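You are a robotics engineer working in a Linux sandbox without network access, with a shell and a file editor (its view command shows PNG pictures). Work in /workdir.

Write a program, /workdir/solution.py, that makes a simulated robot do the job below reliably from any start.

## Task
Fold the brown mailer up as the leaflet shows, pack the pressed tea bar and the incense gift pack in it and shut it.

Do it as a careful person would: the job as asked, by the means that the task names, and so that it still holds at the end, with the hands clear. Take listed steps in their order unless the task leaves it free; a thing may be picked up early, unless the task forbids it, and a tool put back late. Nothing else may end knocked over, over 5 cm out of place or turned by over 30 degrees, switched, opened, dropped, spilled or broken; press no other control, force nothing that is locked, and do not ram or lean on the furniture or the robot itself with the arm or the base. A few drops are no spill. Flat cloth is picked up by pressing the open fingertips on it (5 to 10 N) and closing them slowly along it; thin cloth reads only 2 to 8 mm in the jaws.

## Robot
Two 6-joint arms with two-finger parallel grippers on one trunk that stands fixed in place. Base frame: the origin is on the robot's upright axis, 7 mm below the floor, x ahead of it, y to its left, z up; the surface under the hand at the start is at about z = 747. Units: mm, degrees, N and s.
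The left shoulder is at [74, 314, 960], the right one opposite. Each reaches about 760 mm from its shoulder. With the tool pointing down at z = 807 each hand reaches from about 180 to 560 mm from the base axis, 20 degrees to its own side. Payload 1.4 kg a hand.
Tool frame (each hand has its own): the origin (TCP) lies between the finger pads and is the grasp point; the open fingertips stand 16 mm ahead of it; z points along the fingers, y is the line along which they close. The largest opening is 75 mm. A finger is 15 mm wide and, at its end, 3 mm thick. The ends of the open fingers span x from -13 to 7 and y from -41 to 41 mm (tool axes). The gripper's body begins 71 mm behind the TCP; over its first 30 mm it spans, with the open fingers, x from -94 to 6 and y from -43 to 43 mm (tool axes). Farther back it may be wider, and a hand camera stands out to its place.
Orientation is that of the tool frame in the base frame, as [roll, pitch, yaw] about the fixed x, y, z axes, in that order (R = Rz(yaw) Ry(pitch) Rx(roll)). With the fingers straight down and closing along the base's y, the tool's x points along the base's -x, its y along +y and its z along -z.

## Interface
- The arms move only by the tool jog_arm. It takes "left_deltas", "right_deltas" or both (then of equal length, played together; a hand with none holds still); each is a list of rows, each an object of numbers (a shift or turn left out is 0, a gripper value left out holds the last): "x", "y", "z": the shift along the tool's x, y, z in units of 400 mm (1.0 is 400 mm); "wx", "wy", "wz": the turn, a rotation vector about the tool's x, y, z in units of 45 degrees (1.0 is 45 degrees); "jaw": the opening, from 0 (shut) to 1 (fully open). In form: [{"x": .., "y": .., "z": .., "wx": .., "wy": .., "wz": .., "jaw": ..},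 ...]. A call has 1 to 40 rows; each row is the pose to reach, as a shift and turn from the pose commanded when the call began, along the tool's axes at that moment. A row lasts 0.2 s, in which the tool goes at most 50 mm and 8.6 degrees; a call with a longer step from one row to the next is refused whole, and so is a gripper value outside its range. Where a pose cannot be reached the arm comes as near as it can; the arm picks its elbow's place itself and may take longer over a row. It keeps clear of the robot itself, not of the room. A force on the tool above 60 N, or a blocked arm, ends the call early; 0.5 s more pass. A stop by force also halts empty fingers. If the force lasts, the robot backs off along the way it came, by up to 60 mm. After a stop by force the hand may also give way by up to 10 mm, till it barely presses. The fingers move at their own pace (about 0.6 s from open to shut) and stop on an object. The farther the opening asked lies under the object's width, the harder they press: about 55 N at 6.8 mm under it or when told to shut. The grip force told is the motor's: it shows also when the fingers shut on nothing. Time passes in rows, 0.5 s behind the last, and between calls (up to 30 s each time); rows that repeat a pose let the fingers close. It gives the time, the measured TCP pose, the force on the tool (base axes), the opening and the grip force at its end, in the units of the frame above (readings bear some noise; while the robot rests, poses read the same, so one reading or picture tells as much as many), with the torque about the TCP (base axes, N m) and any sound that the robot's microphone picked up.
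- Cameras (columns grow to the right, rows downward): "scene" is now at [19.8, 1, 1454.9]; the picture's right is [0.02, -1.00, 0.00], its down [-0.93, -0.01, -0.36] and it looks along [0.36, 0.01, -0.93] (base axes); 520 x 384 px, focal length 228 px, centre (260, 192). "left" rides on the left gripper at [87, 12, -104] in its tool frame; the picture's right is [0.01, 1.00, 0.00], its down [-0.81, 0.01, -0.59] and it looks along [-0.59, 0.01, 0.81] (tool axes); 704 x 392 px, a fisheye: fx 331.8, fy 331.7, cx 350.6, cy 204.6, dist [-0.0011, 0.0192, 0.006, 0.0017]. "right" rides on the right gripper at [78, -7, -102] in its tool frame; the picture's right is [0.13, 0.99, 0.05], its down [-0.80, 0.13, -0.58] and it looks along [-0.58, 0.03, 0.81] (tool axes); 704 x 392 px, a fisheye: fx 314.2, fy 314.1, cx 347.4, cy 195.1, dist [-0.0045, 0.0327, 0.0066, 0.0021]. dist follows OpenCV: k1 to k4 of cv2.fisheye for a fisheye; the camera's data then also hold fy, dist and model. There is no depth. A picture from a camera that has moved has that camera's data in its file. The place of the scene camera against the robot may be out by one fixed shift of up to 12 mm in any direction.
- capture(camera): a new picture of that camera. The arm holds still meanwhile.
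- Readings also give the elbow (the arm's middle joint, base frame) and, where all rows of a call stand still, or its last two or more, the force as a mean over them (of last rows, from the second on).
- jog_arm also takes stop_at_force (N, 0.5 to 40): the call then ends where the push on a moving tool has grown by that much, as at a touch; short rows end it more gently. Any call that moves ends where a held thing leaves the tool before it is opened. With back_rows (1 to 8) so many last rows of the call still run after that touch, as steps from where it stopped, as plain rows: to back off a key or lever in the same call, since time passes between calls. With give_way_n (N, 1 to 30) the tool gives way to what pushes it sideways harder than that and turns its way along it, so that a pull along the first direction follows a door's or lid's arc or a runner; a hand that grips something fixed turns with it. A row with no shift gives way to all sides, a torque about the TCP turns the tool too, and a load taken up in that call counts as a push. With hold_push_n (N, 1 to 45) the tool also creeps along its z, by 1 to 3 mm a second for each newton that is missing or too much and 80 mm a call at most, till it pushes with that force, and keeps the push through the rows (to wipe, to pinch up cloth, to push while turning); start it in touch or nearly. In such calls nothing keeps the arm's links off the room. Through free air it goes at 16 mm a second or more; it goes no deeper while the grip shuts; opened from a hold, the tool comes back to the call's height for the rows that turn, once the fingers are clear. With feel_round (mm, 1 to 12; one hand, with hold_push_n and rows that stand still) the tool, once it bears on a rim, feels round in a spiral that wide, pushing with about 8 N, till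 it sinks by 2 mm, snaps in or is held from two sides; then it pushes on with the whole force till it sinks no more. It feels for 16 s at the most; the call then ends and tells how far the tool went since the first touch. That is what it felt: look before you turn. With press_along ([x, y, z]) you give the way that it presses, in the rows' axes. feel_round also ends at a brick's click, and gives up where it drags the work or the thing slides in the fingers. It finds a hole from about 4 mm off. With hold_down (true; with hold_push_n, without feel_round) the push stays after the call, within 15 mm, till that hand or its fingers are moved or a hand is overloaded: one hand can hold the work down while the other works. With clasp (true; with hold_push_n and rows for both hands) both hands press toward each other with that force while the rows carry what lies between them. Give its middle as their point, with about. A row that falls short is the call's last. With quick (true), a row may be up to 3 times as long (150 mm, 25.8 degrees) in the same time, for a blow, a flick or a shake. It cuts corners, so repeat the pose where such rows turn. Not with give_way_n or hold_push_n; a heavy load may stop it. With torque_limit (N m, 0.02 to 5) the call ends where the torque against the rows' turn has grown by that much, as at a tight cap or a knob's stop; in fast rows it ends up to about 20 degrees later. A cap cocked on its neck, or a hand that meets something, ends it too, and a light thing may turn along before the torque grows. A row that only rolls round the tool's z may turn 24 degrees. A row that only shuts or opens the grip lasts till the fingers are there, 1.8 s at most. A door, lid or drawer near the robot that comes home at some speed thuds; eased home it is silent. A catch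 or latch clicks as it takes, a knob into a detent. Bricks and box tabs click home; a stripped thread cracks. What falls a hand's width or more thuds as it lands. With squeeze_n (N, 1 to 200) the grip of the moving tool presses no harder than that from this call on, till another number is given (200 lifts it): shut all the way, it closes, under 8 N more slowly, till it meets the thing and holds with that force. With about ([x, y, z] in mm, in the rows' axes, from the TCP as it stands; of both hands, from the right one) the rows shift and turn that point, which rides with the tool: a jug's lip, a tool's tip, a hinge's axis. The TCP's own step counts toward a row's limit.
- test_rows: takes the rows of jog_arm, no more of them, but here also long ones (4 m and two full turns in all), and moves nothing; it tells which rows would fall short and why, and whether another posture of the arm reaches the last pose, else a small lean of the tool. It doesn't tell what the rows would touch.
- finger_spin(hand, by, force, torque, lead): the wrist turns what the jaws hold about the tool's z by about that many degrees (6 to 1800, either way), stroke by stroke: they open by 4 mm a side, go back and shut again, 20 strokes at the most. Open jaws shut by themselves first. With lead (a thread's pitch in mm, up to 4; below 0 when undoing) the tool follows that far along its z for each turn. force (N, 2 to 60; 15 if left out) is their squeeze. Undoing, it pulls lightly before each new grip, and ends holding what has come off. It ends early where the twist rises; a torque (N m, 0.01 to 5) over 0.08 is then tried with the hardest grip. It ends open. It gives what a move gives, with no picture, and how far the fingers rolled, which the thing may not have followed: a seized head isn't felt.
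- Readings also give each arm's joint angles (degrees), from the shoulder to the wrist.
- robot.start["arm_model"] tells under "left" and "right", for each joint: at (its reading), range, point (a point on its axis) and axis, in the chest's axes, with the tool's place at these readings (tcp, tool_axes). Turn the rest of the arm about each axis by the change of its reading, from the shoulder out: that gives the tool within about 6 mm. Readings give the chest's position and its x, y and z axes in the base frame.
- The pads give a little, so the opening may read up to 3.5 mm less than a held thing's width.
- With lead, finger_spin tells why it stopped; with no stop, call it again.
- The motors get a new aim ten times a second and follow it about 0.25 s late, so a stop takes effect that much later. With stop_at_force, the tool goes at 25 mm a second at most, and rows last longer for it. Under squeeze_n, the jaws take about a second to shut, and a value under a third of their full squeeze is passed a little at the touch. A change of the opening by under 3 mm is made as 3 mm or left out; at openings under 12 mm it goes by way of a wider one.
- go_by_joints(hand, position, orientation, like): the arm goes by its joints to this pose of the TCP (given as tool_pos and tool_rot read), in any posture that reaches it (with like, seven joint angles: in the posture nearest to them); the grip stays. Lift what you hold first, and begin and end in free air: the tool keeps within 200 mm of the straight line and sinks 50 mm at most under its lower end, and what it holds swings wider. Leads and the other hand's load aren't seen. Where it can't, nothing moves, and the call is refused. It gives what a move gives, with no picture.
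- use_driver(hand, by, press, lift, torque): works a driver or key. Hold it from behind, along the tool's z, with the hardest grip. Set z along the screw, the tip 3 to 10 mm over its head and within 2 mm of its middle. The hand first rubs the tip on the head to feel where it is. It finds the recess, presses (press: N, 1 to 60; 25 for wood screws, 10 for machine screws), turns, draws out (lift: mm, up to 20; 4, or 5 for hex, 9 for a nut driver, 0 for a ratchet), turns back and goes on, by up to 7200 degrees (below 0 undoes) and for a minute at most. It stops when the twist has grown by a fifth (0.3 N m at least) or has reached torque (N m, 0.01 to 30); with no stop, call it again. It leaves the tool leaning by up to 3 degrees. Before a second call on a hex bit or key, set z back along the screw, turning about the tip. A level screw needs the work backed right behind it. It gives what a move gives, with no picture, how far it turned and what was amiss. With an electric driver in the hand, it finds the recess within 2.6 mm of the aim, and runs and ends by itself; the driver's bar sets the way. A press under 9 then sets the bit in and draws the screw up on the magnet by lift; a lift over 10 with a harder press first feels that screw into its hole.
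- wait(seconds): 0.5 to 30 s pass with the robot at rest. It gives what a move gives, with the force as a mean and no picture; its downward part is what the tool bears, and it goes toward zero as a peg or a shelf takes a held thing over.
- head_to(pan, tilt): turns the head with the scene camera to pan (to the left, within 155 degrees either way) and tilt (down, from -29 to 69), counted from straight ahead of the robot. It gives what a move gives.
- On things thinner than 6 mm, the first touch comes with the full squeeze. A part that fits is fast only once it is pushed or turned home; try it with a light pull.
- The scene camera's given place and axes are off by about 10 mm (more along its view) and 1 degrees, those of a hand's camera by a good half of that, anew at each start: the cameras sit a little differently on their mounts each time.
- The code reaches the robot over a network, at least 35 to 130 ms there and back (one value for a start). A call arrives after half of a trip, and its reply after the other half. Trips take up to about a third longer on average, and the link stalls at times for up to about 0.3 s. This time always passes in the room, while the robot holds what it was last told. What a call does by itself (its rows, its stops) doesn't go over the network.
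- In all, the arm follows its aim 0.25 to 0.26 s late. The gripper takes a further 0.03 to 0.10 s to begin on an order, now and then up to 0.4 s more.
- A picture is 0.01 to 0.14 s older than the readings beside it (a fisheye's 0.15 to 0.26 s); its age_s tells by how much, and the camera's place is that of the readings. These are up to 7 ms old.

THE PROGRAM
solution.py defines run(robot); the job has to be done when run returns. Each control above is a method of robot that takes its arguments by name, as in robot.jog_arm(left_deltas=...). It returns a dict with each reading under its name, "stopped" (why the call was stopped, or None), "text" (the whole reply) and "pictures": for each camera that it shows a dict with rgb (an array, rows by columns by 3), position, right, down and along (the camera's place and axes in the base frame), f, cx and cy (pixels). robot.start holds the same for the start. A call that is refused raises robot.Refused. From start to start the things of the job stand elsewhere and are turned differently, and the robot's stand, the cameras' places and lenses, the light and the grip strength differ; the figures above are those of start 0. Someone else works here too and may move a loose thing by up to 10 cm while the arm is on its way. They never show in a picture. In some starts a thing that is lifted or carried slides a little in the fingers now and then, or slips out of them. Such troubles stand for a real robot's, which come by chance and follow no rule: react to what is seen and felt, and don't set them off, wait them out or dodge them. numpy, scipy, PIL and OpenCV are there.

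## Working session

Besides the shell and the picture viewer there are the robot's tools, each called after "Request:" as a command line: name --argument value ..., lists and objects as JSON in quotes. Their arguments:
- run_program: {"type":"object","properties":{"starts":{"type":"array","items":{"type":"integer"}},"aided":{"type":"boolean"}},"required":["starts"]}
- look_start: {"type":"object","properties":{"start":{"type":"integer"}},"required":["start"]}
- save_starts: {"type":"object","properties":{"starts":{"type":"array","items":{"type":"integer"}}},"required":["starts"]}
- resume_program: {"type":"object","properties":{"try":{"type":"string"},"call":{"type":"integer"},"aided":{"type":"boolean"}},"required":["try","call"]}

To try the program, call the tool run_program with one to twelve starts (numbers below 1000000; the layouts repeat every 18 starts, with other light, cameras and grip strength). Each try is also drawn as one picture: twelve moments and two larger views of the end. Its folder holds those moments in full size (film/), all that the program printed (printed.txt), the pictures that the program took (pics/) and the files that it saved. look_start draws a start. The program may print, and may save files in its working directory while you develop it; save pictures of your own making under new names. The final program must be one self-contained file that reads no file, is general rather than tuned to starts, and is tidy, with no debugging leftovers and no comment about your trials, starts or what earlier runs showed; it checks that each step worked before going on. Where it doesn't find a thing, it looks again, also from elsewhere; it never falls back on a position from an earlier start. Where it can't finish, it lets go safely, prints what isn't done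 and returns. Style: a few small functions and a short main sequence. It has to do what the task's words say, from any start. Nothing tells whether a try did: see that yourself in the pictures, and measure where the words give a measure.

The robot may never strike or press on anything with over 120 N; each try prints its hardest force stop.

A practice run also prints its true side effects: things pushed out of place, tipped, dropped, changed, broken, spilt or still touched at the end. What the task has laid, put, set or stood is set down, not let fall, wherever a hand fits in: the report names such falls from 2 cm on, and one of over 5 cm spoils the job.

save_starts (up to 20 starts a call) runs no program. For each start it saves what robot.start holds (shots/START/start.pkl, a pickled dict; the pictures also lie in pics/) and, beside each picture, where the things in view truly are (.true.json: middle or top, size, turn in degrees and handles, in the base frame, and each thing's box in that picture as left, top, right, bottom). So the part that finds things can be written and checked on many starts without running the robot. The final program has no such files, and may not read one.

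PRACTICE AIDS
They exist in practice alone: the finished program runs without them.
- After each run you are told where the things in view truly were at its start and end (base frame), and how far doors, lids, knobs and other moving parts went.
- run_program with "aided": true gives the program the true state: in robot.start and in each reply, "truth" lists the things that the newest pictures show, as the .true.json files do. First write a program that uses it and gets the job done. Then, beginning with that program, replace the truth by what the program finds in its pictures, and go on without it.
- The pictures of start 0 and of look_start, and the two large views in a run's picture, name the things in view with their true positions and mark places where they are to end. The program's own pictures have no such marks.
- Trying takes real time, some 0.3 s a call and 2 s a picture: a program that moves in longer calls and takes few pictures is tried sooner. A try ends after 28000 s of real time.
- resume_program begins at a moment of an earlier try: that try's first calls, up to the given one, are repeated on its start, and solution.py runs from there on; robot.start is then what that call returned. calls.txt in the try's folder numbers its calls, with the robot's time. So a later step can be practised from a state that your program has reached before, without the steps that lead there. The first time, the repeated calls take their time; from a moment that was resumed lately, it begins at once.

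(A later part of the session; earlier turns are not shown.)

```bash
cd /workdir && ls && wc -l src/*
```

```text
a
dd
dev
dry.py
m.py
mk
o
oo
os
pics
runs
shots
solution.py
src
start0
tmp
  100 src/1_math.py
  240 src/2_arm.py
  149 src/3_mailer.py
  368 src/4_vision.py
  238 src/5_cell.py
  546 src/6_moves.py
  133 src/7_goods.py
  174 src/8_job.py
 1948 total
```

```bash
cd /workdir && cat src/6_moves.py
```

```text
# ---------------------------------------------------------------- handling card

TRIES = 4
AWAY = -90  # the mailer's yaw with its lid away from the robot
NIP = 14.0  # the light squeeze that lifts a flap by its edge
SETTLE = 15.0  # seconds in which a crease that is held takes its set


class Hinge:
    """A crease that lies on the table, and hand poses in the plane in which its flap swings."""

    def __init__(self, box, panel, along=0.0, camera=None, forward=0.0):
        _, crease, way, outline = PANELS[panel]
        self.box, self.way = box, vec(*way, 0)
        self.spindle = np.cross(self.way, Z)
        self.point = vec(*crease, BOARD / 2) + along * abs(self.spindle)
        self.length = ((vec(*outline) - crease) @ way).max()
        camera = self.spindle * np.sign(self.spindle @ box.near) if camera is None else camera
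        self.upright = rot(forward * np.cross(Z, camera)) @ axes(-Z, camera)

    def turn(self, angle):
        return rot(angle * self.spindle)

    def tip(self, out, up, lean, gap=0.0, inward=0.0):
        """The outer fingertip so far out from the crease, with the hand leaning outward."""
        return self.box.hand(self.point + out * self.way + up * Z, self.turn(-lean) @ self.upright,
                             gap, -inward * self.way, self.way)

    def behind(self, angle, radius, force=0.0, lean=48.0):
        """Shut fingertips pushing on the flap's outer face."""
        turn = self.turn(angle)
        return self.box.hand(self.point + turn @ (radius * self.way - BOARD * Z),
                             self.turn(-lean) @ self.upright, push=force * turn @ Z)

    def spanning(self, tilt=0.0, gap=75.0, back=5.0, up=0.0, press=0.0, edge=(0, 0)):
        """One fingertip pressing behind the crease, the other pushing the edge in and up."""
        point = self.point - back * self.way + (BOARD / 2 + up) * Z
        pose = self.box.hand(point, self.turn(tilt - 3.5) @ self.upright, gap, -press * Z, -self.way)
        turn = self.box.axes @ self.turn(tilt)
        return pose.pushing(turn @ (edge[1] * Z - edge[0] * self.way), self.box.at(*point) + gap * turn @ self.way)


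def poise(cell, arm, hinge, back):
    """Rock the pressing hand until its outer fingertip only grazes the table. Gives that tilt."""
    way, spindle, tilt = cell.box.axes @ hinge.way, cell.box.axes @ hinge.spindle, 0.0

    def outer_share():
        return 0.5 + 12.5 * (cell.reply[arm.name + '_torque'] @ spindle) / max(cell.reply[arm.name + '_force'][2], 10)
    cell.move({arm: hinge.spanning(back=back, press=26, edge=(0, -4))}, speed=2)
    for step in (-0.5, 0.4):
        for _ in range(8):
            in_air = outer_share() < 0.15 and arm.pose.R[:, 2] @ way > sind(-1)
            say('   poise', tilt, round(outer_share(), 2), 57.3 * (arm.pose.R[:, 2] @ way))  #DEV
            if not (in_air if step < 0 else outer_share() > 0.4):
                break
            tilt += step
            cell.move({arm: hinge.spanning(tilt, back=back, press=26, edge=(0, -4))})
    return tilt


def pry(cell, arm, hinge, most=30, strokes=1):
    """Bend a flat flap up a little: span it, nip it lightly by its edge and tilt the hand."""
    span, wide = hinge.spanning, hinge.length
    cell.approach({arm: span(back=67 - wide, up=75)})
    for _ in range(strokes):
        cell.move({arm: [span(back=67 - wide, up=up) for up in (12, 0)]}, speed=10)
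        level = poise(cell, arm, hinge, 67 - wide)
        cell.move({arm: span(level, wide + 7, 6, press=28, edge=(4, -4))}, speed=2)
        cell.grip(arm, 0, NIP)
        for stage in ((7, 32, (5, 1)), (15, 32, (5, 2)), (most, 32, (0, 3))), ((most / 2, 28, (0, 0)),):
            if arm.read.gap > wide - 12:
                cell.move({arm: [span(tilt, wide + 6, press=press, edge=edge).but(gap=0)
                                 for tilt, press, edge in stage]}, turn=2.5, rest=15)
        slipped = arm.read.gap < wide - 12
        cell.grip(arm, arm.read.gap + 5)
        cell.move({arm: [arm.aim.but(up * Z, push=np.zeros(6)) for up in (0, 6)]}, speed=6)
        if slipped:
            break
    cell.move({arm: [span(back=67 - wide, up=up) for up in (15, 75)]}, speed=15)


def leaning(box, way, lean, forward=0.0):
    """Tool axes with the camera toward the robot and the hand leaning one way and forward."""
    return rot(lean * np.cross(Z, way)) @ rot(forward * np.cross(Z, box.near)) @ axes(-Z, box.near)


def hold(cell, arm, point, tool, force=22.0, coming=80 * Z):
    """Press the card to the table with shut fingertips."""
    box = cell.box
    cell.approach({arm: box.hand(point + coming, tool)})
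    cell.move({arm: [box.hand(point + 12 * Z, tool), box.hand(point - Z, tool)]}, speed=12)
    cell.move({arm: box.hand(point, tool, push=-force * Z)})


def let_go(cell, *arms):
    """Stop pressing, lift the hands a little and draw them back, but not toward the robot."""
    def path(pose):
        back = np.maximum(10 * Z - 100 * pose.R[:, 2], (0, -100, 0))
        return [pose, pose.but(15 * Z), pose.but(back)]
    cell.move({arm: path(arm.aim.but(push=np.zeros(6))) for arm in arms}, speed=15)


def carry(cell, yaw, slack=1.0):
    """Slide the mailer by its front wall to its place for work at this yaw, with new grasps as needed."""
    def grasp(box, along, side, gap=0, up=2):
        slant = 0.42 * gap * cosd(box.angle['front'])
        return box.hand(vec(along, -55 - slant, 18 + up), axes(-Z, side * X), gap)

    def reach(arm, along, side):
        for count, box in enumerate(stages):
            over_lid = box.angle['back'] > 20 and unit(arm.shoulder - box.origin) @ box.axes[:, 1] > -0.2
            if over_lid or room(cell, arm, grasp(box, along, side, 60)) < 4:
                return count - abs(along) / 100
        return len(stages) - abs(along) / 100

    middle, near = (cell.work_place, 20) if yaw == AWAY else (cell.turning_place, 32)
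    for _ in range(7):
        box = cell.box
        turned, away = abs(wrap(yaw - box.angle['base'])), norm(box.placed(middle, yaw).origin - box.origin)
        if turned < 7 * slack and away < near * slack:
            return
        stages = way_to(box, cell.turning_place, middle, yaw)
        arm, *where = max(itertools.product(cell.arms, (-70, -25, 25, 70), (1, -1)), key=lambda o: reach(*o))
        stages = stages[:math.ceil(reach(arm, *where))]
        say('carry', arm.name, where, len(stages))  #DEV
        if len(stages) < 2:
            break
        with cell.mishaps():
            cell.park(cell.other(arm))
            cell.approach({arm: grasp(box, *where, 70, 65)})
            cell.move({arm: [grasp(box, *where, 70, 0), grasp(box, *where, 0, 0)]}, speed=8, rest=3)
            if arm.read.gap > 1:
                cell.move({arm: [grasp(stage, *where) for stage in stages]}, speed=12, turn=4)
                box = cell.box = stages[-1]
            cell.move({arm: [grasp(box, *where, *end) for end in ((0, 0), (60, 0), (60, 65))]}, speed=10)
        cell.look()
    raise Trouble('the mailer cannot be brought to the work place')


def way_to(box, turning_place, middle, yaw):
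    """The mailer at stages of its way; it makes any large turn at the turning place."""
    start, turn = box.at(*MIDDLE)[:2], wrap(yaw - box.angle['base'])
    corners = [(*start, yaw - turn), (*middle, yaw)]
    if abs(turn) > 20:
        corners[1:1] = (*turning_place, yaw - turn), (*turning_place, yaw)
    stages = [box]
    for a, b in zip(vec(*corners), corners[1:]):
        count = 2 + int(abs((b - a) / (40, 40, 8)).max())
        stages += [box.placed(stage, stage[2]) for stage in np.linspace(a, b, count)[1:]]
    return stages


def as_told(arm, pose):
    return arm.nominal(arm.motors(arm.links(pose), 0, pose.push)).but(gap=pose.gap)


def room(cell, arm, *poses):
    """How much the poses leave to the joints' limits, the table, the leaflet and the robot's cross beam."""
    real, told = (np.vstack([part for pose in each for part in hand_parts(pose)[2:]])
                  for each in (poses, [as_told(arm, pose) for pose in poses]))
    return min(arm.margin(*poses), real[:, 2].min() - cell.box.origin[2] - 8,
               min(cell.off_leaflet(arm, pose) for pose in poses) - 4,
               np.maximum(told[:, 0] - 180, abs(told[:, 1]) - 450).min())


def extents(arm, *poses):
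    """How far each piece of the arm extends in many directions, as it stands and as it is told."""
    ways = unit(block(*[range(-2, 3)] * 3))
    return np.array([(part @ ways.T).max(0) for pose in poses for each in (pose, as_told(arm, pose))
                     for part in hand_parts(each) + arm_parts(arm, each)[1:]])


def gap_between(one, other):
    return -(one[:, None] + other[:, ::-1]).min(2).max()


def front_options(cell, box):
    """The ways to work on the flat front wall, each with the room that it leaves."""
    for arm, along, side in itertools.product(cell.arms, (-30, 30, -75, 75), (1, -1)):
        hinge = Hinge(box, 'front', along, side * X)
        yield room(cell, arm, hinge.spanning(back=8, press=26, edge=(0, -4)), hinge.spanning(28)), arm, hinge


def shove(cell):
    """Push the flat blank by an edge, so that its front wall comes within reach and turns sideways."""
    box = cell.box

    def stroke(point, way, distance):
        arm = cell.left if box.at(*point)[1] > 0 else cell.right
        tool = axes(-Z, box.axes.T @ vec(-0.3, arm.side, 0))
        stages = (-18, 60, 0), (-18, 0, 0), (-15, 0, 5), (distance - 5, 0, 5), (distance - 8, 2, 0), (distance - 8, 80, 0)
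        return arm, *(box.hand(point + on * way + up * Z, tool, push=force * (way / 2 - Z)) for on, up, force in stages)

    def worth(point, way, distance):
        lever = np.cross(Z, point - 30 * Y) / 150
        shift = np.linalg.solve(np.eye(3) + np.outer(lever, lever), distance * way)
        after = box.placed(box.at(*MIDDLE + shift), box.angle['base'] + math.degrees(lever @ shift / 150))
        space = min(max(option[0] for option in front_options(cell, after)), 18)
        on_leaflet = np.mean(at_place(cell.table.to_leaflet, after.outline()) < 6)
        awkward = max(3 - room(cell, *stroke(point, way, distance)), 0)
        return space - abs(wrap(after.angle['base'], 180)) / 4 - 300 * on_leaflet - 10 * awkward - distance / 15
    edges = [(vec(side * u, v, 0), vec(side * way[0], way[1], 0)) for side in (1, -1)
             for u, v, way in ((190, 51, -Y), (190, -51, Y), (224, 30, -X), (224, -30, -X), (137, 178, -X))]
    best = max([(*edge, distance) for edge in edges for distance in (35, 65, 95)], key=lambda option: worth(*option))
    arm, first, *path = stroke(*best)
    say('shove', arm.name, *best, worth(*best))  #DEV
    cell.park(cell.other(arm))
    cell.approach({arm: first})
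    cell.move({arm: path}, speed=8)


def pry_front(cell):
    """Bring the front wall within reach, and pry it up."""
    for _ in range(TRIES):
        space, arm, hinge = max(front_options(cell, cell.box), key=lambda option: min(option[0], 20))
        if space > 4:
            break
        shove(cell)
        cell.look()
    else:
        raise Trouble('the front wall is out of reach')
    say('pry', arm.name, hinge.point, hinge.upright[:, 0], space)  #DEV
    cell.park(cell.other(arm))
    pry(cell, arm, hinge, 30 + np.clip(arm.margin(hinge.spanning(32)), -6, 4), 2)


def push_and_hold(cell):
    """The best pair of ways for one hand to push the front wall and the other to hold the base behind it."""
    box, pushes, holds = cell.box, [], {arm: [] for arm in cell.arms}
    for (_, arm, hinge), lean in itertools.product(front_options(cell, box), (0, 8)):
        poses = hinge.tip(66, 75, lean / 2, 75), hinge.tip(62, 0, lean, 72), hinge.tip(-10, 36, lean, 35, 5.5)
        pushes.append((min(room(cell, arm, *poses), 8) + lean / 8, extents(arm, *poses), arm, hinge, lean))
    for arm, u, way, lean, camera in itertools.product(
            cell.arms, range(-60, 61, 20), (X, X + Y, Y, Y - X, -X), (45, 30), (X, -X, -Y)):
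        point, tool = vec(u, 32, BOARD), rot(lean * np.cross(Z, unit(way))) @ axes(-Z, camera)
        pose = box.hand(point, tool, push=-26 * Z)
        space = min(room(cell, arm, pose, box.hand(point + 80 * Z, tool)), 8)
        holds[arm].append((space, extents(arm, pose), point, tool))

    def worth(push, hold):
        return push[0] + hold[0] + min(gap_between(push[1], hold[1]), 20) / 2 - abs(push[3].point - hold[2])[0] / 20
    pairs = [(push, hold) for push in pushes for hold in holds[cell.other(push[2])] if min(push[0], hold[0]) > -5]
    if not pairs:
        raise Trouble('there is no room for both hands')
    push, hold = max(pairs, key=lambda pair: worth(*pair))
    say('push', push[2].name, push[3].point[0], round(push[3].upright[0, 0]), push[4], round(push[0]), 'hold', hold[2][0], hold[3][:, 2], hold[3][:, 0], float(hold[0]), 'gap', round(gap_between(push[1], hold[1])))  #DEV
    return *push[2:], *hold[2:]


def raise_front(cell):
    """Push the front wall upright while the other hand holds the base."""
    arm, hinge, lean, point, tool = push_and_hold(cell)
    low = 4 - lean / 3
    hold(cell, cell.other(arm), point, tool, 26)
    cell.approach({arm: hinge.tip(66, 75, lean / 2, 75)})
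    cell.move({arm: hinge.tip(66, low, lean / 2, 75)}, speed=10)
    cell.move({arm: [hinge.tip(out, up, lean, gap, force) for out, up, gap, force in
                     ((52, low, 66, 4), (44, 14, 45, 4.5), (28, 24, 35, 4), (3, 33, 35, 4.5), (-10, 36, 35, 5.5))]}, speed=5)
    cell.wait(SETTLE)
    cell.move({arm: [hinge.tip(45, up, lean / 2, 60) for up in (35, 90)]}, speed=10)
    cell.withdraw([arm])
    let_go(cell, cell.other(arm))


def sideways_arm(cell, way):
    """The arm on the side to which one of the mailer's directions points."""
    return cell.left if cell.box.axes[1] @ way > 0 else cell.right


def overfold_front(cell):
    """Fold the front wall far past upright, so that it springs back to standing."""
    hinge = Hinge(cell.box, 'front', 25 * cell.box.near[0])
    arm = sideways_arm(cell, hinge.way)
    hold(cell, cell.other(arm), vec(hinge.point[0], 30, BOARD), leaning(cell.box, Y, 50))
    cell.approach({arm: hinge.tip(75, 70, 55)})
    cell.move({arm: [hinge.tip(70, 28, 55), hinge.behind(50, 42, 0, 55)]}, speed=12)
    cell.follow([{arm: hinge.behind(angle, 46, angle / 22, 55)} for angle in (90, 115, 138)], speed=8)
    cell.wait(SETTLE)
    cell.move({arm: [hinge.behind(110, 46, 3, 55), hinge.behind(80, 46, 0, 55), hinge.tip(90, 80, 55)]}, speed=10)
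    let_go(cell, cell.other(arm))


def raise_back(cell):
    """Lift the lid by its tuck flap and push the back wall up after it."""
    box = cell.box
    hinge = Hinge(box, 'back', 25 * box.near[0])
    arm = sideways_arm(cell, hinge.way)
    pry(cell, arm, Hinge(box, 'tuck', 25 * box.near[0]), 28)
    hold(cell, cell.other(arm), vec(hinge.point[0], -8, BOARD), leaning(box, -Y, 28))
    cell.approach({arm: hinge.tip(228, 70, 48)})
    cell.move({arm: [hinge.tip(224, 2, 48), hinge.tip(205, 2, 48)]}, speed=8)
    cell.move({arm: [hinge.behind(*stage) for stage in (
        (15, 202, 0, 52), (30, 195, 1, 70), (40, 150, 1, 72), (50, 110, 2, 72), (70, 52, 3, 66),
        (90, 46, 4, 66), (116, 46, 6, 66))]}, speed=12)
    cell.wait(SETTLE)
    cell.move({arm: [hinge.behind(90, 46, 3, 66), hinge.behind(50, 50, 0, 68)]}, speed=12)
    let_go(cell, cell.other(arm))


def overfold_back(cell):
    """Press the back wall far over, against a hand on the front wall."""
    front, back = (Hinge(cell.box, wall, 25 * cell.box.near[0]) for wall in ('front', 'back'))
    arm = sideways_arm(cell, back.way)
    cell.move({cell.other(arm): [front.tip(40, 85, 50), front.tip(40, 50, 60)]})
    cell.check()

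    def pressing(back_angle, radius, front_angle, force):
        return {arm: back.behind(back_angle, radius, force, 66),
                cell.other(arm): front.behind(front_angle, radius + 6, force, 64)}
    for stage in ((60, 44, 80, 0), (78, 40, 100, 2.5), (90, 37, 114, 4.5)):
        cell.move(pressing(*stage), speed=6)
    cell.follow([pressing(*stage) for stage in ((105, 36, 125, 6), (120, 36, 133, 7), (136, 36, 138, 8))], speed=6)
    cell.wait(SETTLE)
    for stage in ((110, 35, 110, 4), (80, 34, 80, 0), (45, 47, 45, 0)):
        cell.move(pressing(*stage), speed=8)


def fold_ear(cell, name, side):
    box, arm, ear = cell.box, cell.arm_on(side), (name, side)
    end = 1 if name == 'back ear' else -1

    def behind(angle, height, radius=38, off=0):
        folded = box.folded({ear: angle})
        tool = leaning(box, side * X, 45, np.interp(angle, (0, 100), (14, 30) if end > 0 else (0, 12)))
        point, inner = (folded.on(ear, side * (95 + radius), end * (54 + height), z) for z in (0, 1))
        reach = abs((inner - point) @ tool) @ (6, 2.5, 0) + off
        return box.hand(point - reach * (inner - point), tool, push=(inner - point) * angle / 60 * (off == 0))
    rest = box.angle[ear]
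    cell.approach({arm: behind(rest, 58, 85, 22)})
    cell.move({arm: behind(rest, 26, off=22)}, speed=12)
    for stage in ((30, 26), (60, 26), (90, 22), (115, 16), (135, 10)):
        cell.move({arm: behind(*stage)}, speed=8)
    cell.wait(SETTLE)
    cell.move({arm: [behind(110, 8), behind(80, 7, off=3), behind(90, 35, 45, 70)]}, speed=10)
    cell.box = box.folded({ear: 86})


def level_tool(side):
    """Tool axes, from one side of the mailer, in which the fingers' long edges lie level."""
    return axes(vec(-side * sind(47), 0, -cosd(47)), Z)


def across(box, side, v, z, gap, press=0.0):
    pose = box.hand(vec(side * 78, v, z + 3), level_tool(side), gap)
    return pose.pushing(-press * Z, box.at(side * 95, v, z))


def press_ears(cell, side):
    """Hold the front and back walls upright, and the mailer down, with a finger across each ear."""
    box, arm = cell.box, cell.arm_on(side)

    def on_ears(share, up=0.0, press=0.0):
        folded = box.folded({wall: box.angle[wall] + share * (90 - box.angle[wall]) for wall in ('front', 'back')})
        front, back = (folded.on((ear, side), side * 133, v) for ear, v in (('front ear', -102.4), ('back ear', 102.4)))
        return across(box, side, (front[1] + back[1]) / 2 + 1, max(front[2], back[2]) + up,
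                      back[1] - front[1] - 3, press)
    cell.approach({arm: on_ears(0, 40).but(box.axes @ X * side * 90)})
    cell.move({arm: [on_ears(0, 30), on_ears(0, 8)]}, speed=15)
    cell.follow([{arm: on_ears(share, 0, press)} for share, press in ((0, 3), (0.45, 8), (0.9, 14))], speed=3)


def press_home(cell, side):
    """Press on a rolled side wall: its tabs go into their slots, and the mailer is held."""
    box, arm = cell.box, cell.arm_on(side)
    cell.approach({arm: across(box, side, -18, 100, 40).but(box.axes @ X * side * 90)})
    cell.move({arm: [across(box, side, -18, z, 40) for z in (85, 72)]}, speed=15)
    cell.move({arm: [across(box, side, -18, 63, 40, press) for press in (3, 20)]}, speed=3)


def raise_side(cell, side):
    """Hold the tray by its front wall and push a side flap upright.

    To let the fingertips under a flap that lies flat, the tray is tipped.
    """
    box, arm, helper = cell.box, cell.arm_on(side), cell.arm_on(-side)
    hinge = Hinge(box, ('outer', side), -10, forward=15)

    def grasp(gap, up=0.0, tip=0.0, press=0.0):
        turn, pivot = rot(-side * tip * Y), vec(-98 * side, 0, 0)
        point = box.on('front', -28 * side, -84) + up * Z
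        return box.hand(pivot + turn @ (point - pivot), turn @ rot(5 * X) @ axes(-Z, -side * X), gap, -press * Z)
    cell.approach({helper: grasp(50, 60), arm: hinge.tip(138, 50, 48)})
    cell.move({helper: [grasp(50), grasp(0)], arm: hinge.tip(136, 3, 48)}, speed=10, rest=3)
    cell.check()
    cell.move({helper: grasp(0, 5, 5)}, turn=2)
    cell.move({arm: hinge.tip(108, 3, 48)}, speed=8)
    cell.move({helper: [grasp(0), grasp(0, press=15)]}, speed=10, turn=2)
    stages = (15, 108, 1, 52), (35, 98, 1.5, 60), (55, 88, 2, 60), (75, 60, 3, 55), (96, 52, 4, 48)
    cell.move({arm: [hinge.behind(*stage) for stage in stages]}, speed=12)
    cell.wait(SETTLE / 2)
    cell.move({arm: [hinge.behind(60, 55, 1, 60), hinge.behind(30, 90, 0, 60)]}, speed=12)
    cell.move({helper: [grasp(0), grasp(50), grasp(50, 125)]}, speed=12)


def astride(box, side, inner, outer, push=(0, 0)):
    """One fingertip on either side of a side wall, each at its (u, z); the inner one pushes."""
    out, down = np.subtract(outer, inner) * (1, -1)
    return box.hand(vec(side * inner[0], -8, inner[1]), leaning(box, side * X, atan2d(down, out), 30),
                    math.hypot(out, down), (side * push[0], 0, push[1]), -side * X)


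def bend_side(cell, side):
    """Push a raised side flap on over the ears.

    A push close above the wall's first crease bends that one before the second.
    """
    box, arm = cell.box, cell.arm_on(side)
    hinge = Hinge(box, ('outer', side), -10, forward=15)
    if box.angle['top', side] + box.angle['inner', side] > 50:
        path = [astride(box, side, (u - 48, z), (u, 42)) for u, z in ((230, 95), (160, 95), (114, 88))]
        cell.move({arm: path}, speed=12)
    else:
        cell.move({arm: [hinge.behind(55, 88, 0, 60), hinge.behind(80, 83, 2, 48)]}, speed=12)
        for stage in (((103, 83), (129, 60), (-3, -1)), ((94, 82), (120, 59), (-6, -4)),
                      ((85, 76), (113, 51), (-5, -7))):
            cell.move({arm: astride(box, side, *stage)}, speed=4)
    cell.move({arm: astride(box, side, (82, 62), (110, 40), (-2, -10))}, speed=4)
    cell.wait(SETTLE / 2)


def roll_side(cell, side):
    """Bend the inner wall down, and pinch the two walls together.

    The hand rocks outward as it pinches, which lifts the tabs over the floor.
    """
    box, arm = cell.box, cell.arm_on(side)

    def pinching(lean, z):
        return box.hand(vec(side * 93, -8, z), leaning(box, side * X, lean, 30))
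    for stage in (((58, 62), (102, 38)), ((56, 46), (101, 32)),
                  ((62, 28), (101, 24)), ((72, 19), (101, 19)), ((76, 17), (101, 17))):
        cell.move({arm: astride(box, side, *stage)}, speed=6)
    for _ in range(3):
        cell.move({arm: pinching(12, 22)}, speed=2, turn=2, rest=3)
        cell.move({arm: pinching(0, 20)}, turn=3)
        if 6.5 < arm.read.gap < 10.5:
            return
    raise Trouble('the side wall is not rolled in')


def sink_tabs(cell, side):
    """Rock the pinch inward: the inner fingertip draws the inner wall down, and its tabs into their slots."""
    box, arm, squeeze = cell.box, cell.arm_on(side), 32.0
    low, high = vec(side * 90, -4, 25), vec(side * 100, -24, 60)
    outward = squeeze * side * box.axes @ X

    def rocked(lean, slack=0.0):
        tool = leaning(box, side * X, -lean, 30)
        return box.hand(low, tool, abs((high - low) @ tool[:, 1]) + slack, finger=-side * X)
    for lean in (4, 10, 16, 22):
        pose = rocked(lean).pushing(outward - 12 * Z, box.at(*low)).pushing(-outward, box.at(*high))
        cell.move({arm: pose.but(gap=0)}, turn=1.5, squeeze_n=squeeze)
    snap(cell, 's')  #DEV
    cell.wait(5)
    cell.move({arm: rocked(18, 10).but(-4 * unit(outward))}, speed=2, squeeze_n=200)
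    cell.move({arm: [astride(box, side, (u, z), (u + 42, z)) for u, z in ((75, 35), (75, 115), (160, 115))]}, speed=10)


def fold_wing(cell, side):
    """Push a wing round with one finger, and pinch it toward the lid, which the other finger backs."""
    box, arm, wing = cell.box, cell.arm_on(side), ('wing', side)

    def behind(angle, lid, height, radius=37, off=0):
        point, inner = (box.folded({wing: angle, 'lid': lid}).on(wing, side * (87 + radius), 113 + height, z - off)
                        for z in (0, 1))
        push = (inner - point) * (1, angle < 90, 1) * (1 + angle / 50) * (off == 0)
        point = point + vec(4 * side, 3 * (angle < 90), 0)
        return box.hand(point, level_tool(side), max(57 - point[1], 20), push, finger=-Y)
    rest = box.angle[wing], box.angle['lid']
    cell.approach({arm: behind(*rest, 42, 75, 16)})
    cell.move({arm: behind(*rest, 42, off=16)}, speed=12)
    for stage in ((25, 12, 42), (50, 12, 44), (75, 8, 50), (100, 2, 58), (120, 0, 60), (144 + rest[0] / 10, 0, 60)):
        cell.move({arm: behind(*stage)}, speed=6)
    cell.wait(SETTLE)
    snap(cell, 's', arm.name[0])  #DEV
    cell.move({arm: [behind(110, 0, 60), behind(85, 0, 60, off=3), behind(85, 0, 60, off=70)]}, speed=10)


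def hold_ledge(cell):
    """Hold the tray down by the top of its left wall, clear of the lid's way."""
    hold(cell, cell.left, vec(-95, -10, 62), leaning(cell.box, -X, 42), 20, vec(-45, 0, 60))


def fold_tuck(cell):
    """Take the tuck flap by its faces and bend it forward."""
    box, arm = cell.box, cell.right

    def holding(tuck, lid, gap=0, radius=18):
        point = box.folded({'tuck': tuck, 'lid': lid}).on('tuck', 20, 217.6 + radius)
        return box.hand(point, rot((tuck + lid) * X) @ rot(12 * Y) @ axes(-Z, X), gap)
    rest = box.angle['tuck'] + 15, box.angle['lid']
    hold_ledge(cell)
    cell.approach({arm: holding(70, 0, 70, 90)})
    cell.move({arm: [holding(*rest, 70, 70), holding(*rest, 70)]}, speed=12)
    cell.grip(arm, 0)
    for stage in ((50, -5), (75, -10), (98, -14)):
        cell.move({arm: holding(*stage)}, turn=3)
    cell.wait(SETTLE)
    cell.move({arm: [holding(60, -3), holding(60, -3, 50, 20), holding(60, -3, 50, 80)]}, speed=12, turn=4)
    let_go(cell, cell.left)


def shut_lid(cell):
    """Bend the tuck flap under, take it and the lid between the fingers, swing them in, and press.

    The flap is bent no farther than it must be to pass the front wall: its spring keeps the lid shut.
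    """
    box, arm, along = cell.box, cell.right, -15
    hinge = box.on('lid', along, 113)

    def fork(point, finger, lean, gap, inward, onward):
        radial, tool = unit(hinge - point), rot(lean * X) @ rot(22 * Y) @ axes(-Z, X)
        return {arm: box.hand(point - 2 * tool[:, 2], tool, gap,
                              inward * radial + onward * np.cross(radial, X), finger * Y)}

    def on_tuck(tuck, lid, lean, gap, inward=0.0, onward=0.0, radius=36, off=0.0):
        point = box.folded({'tuck': tuck, 'lid': lid}).on('tuck', along, 217.6 + radius, -off)
        return fork(point, -1, lean, gap, inward, onward)

    def on_both(tuck, lid):
        lean = max(min(lid - 25, 32), upright)
        return on_tuck(tuck, lid, lean, 37.5 / cosd(lid - lean), 3.5, 3.2)

    def on_lid(lid, lean, gap, onward):
        return fork(box.folded({'lid': lid}).on('lid', along, 183, 0), 1, lean, gap, 0, onward)
    tuck, lid = box.angle['tuck'], box.angle['lid']
    upright, swing = max(lid - 22, 0), []
    hold_ledge(cell)
    if lid < 66:
        above = on_tuck(tuck, lid, 10 + upright, 50, radius=38, off=30)
        cell.approach({arm: above[arm].but(box.axes @ vec(0, -50, 10))})
        for stage in (above, on_tuck(tuck, lid, 8 + upright, 50, radius=40)):
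            cell.move(stage, speed=12)
        cell.move(on_tuck(75, upright + 12, upright + 4, 50, 2.5, 0.5, 35), speed=5)
        cell.move(on_tuck(95, upright + 15, upright, 50, 4.5, 0.6, 32), speed=5)
        swing = [on_both(108, angle) for angle in np.linspace(upright + 18, 50, 4)] + [on_both(113, 56), on_both(113, 67)]
    else:
        cell.approach({arm: on_lid(lid, 20, 50, 0)[arm].but(50 * Z)})
    cell.follow(swing + [on_lid(74, 20, 50, 3), on_lid(82, 0, 56, 3)], 22, speed=5, turn=3)
    snap(cell, 's', 'r')  #DEV
    cell.move(on_lid(90, -5, 56, 13), speed=5, turn=3)
    cell.wait(2 * SETTLE)
    let_go(cell, arm)
    let_go(cell, cell.left)
```

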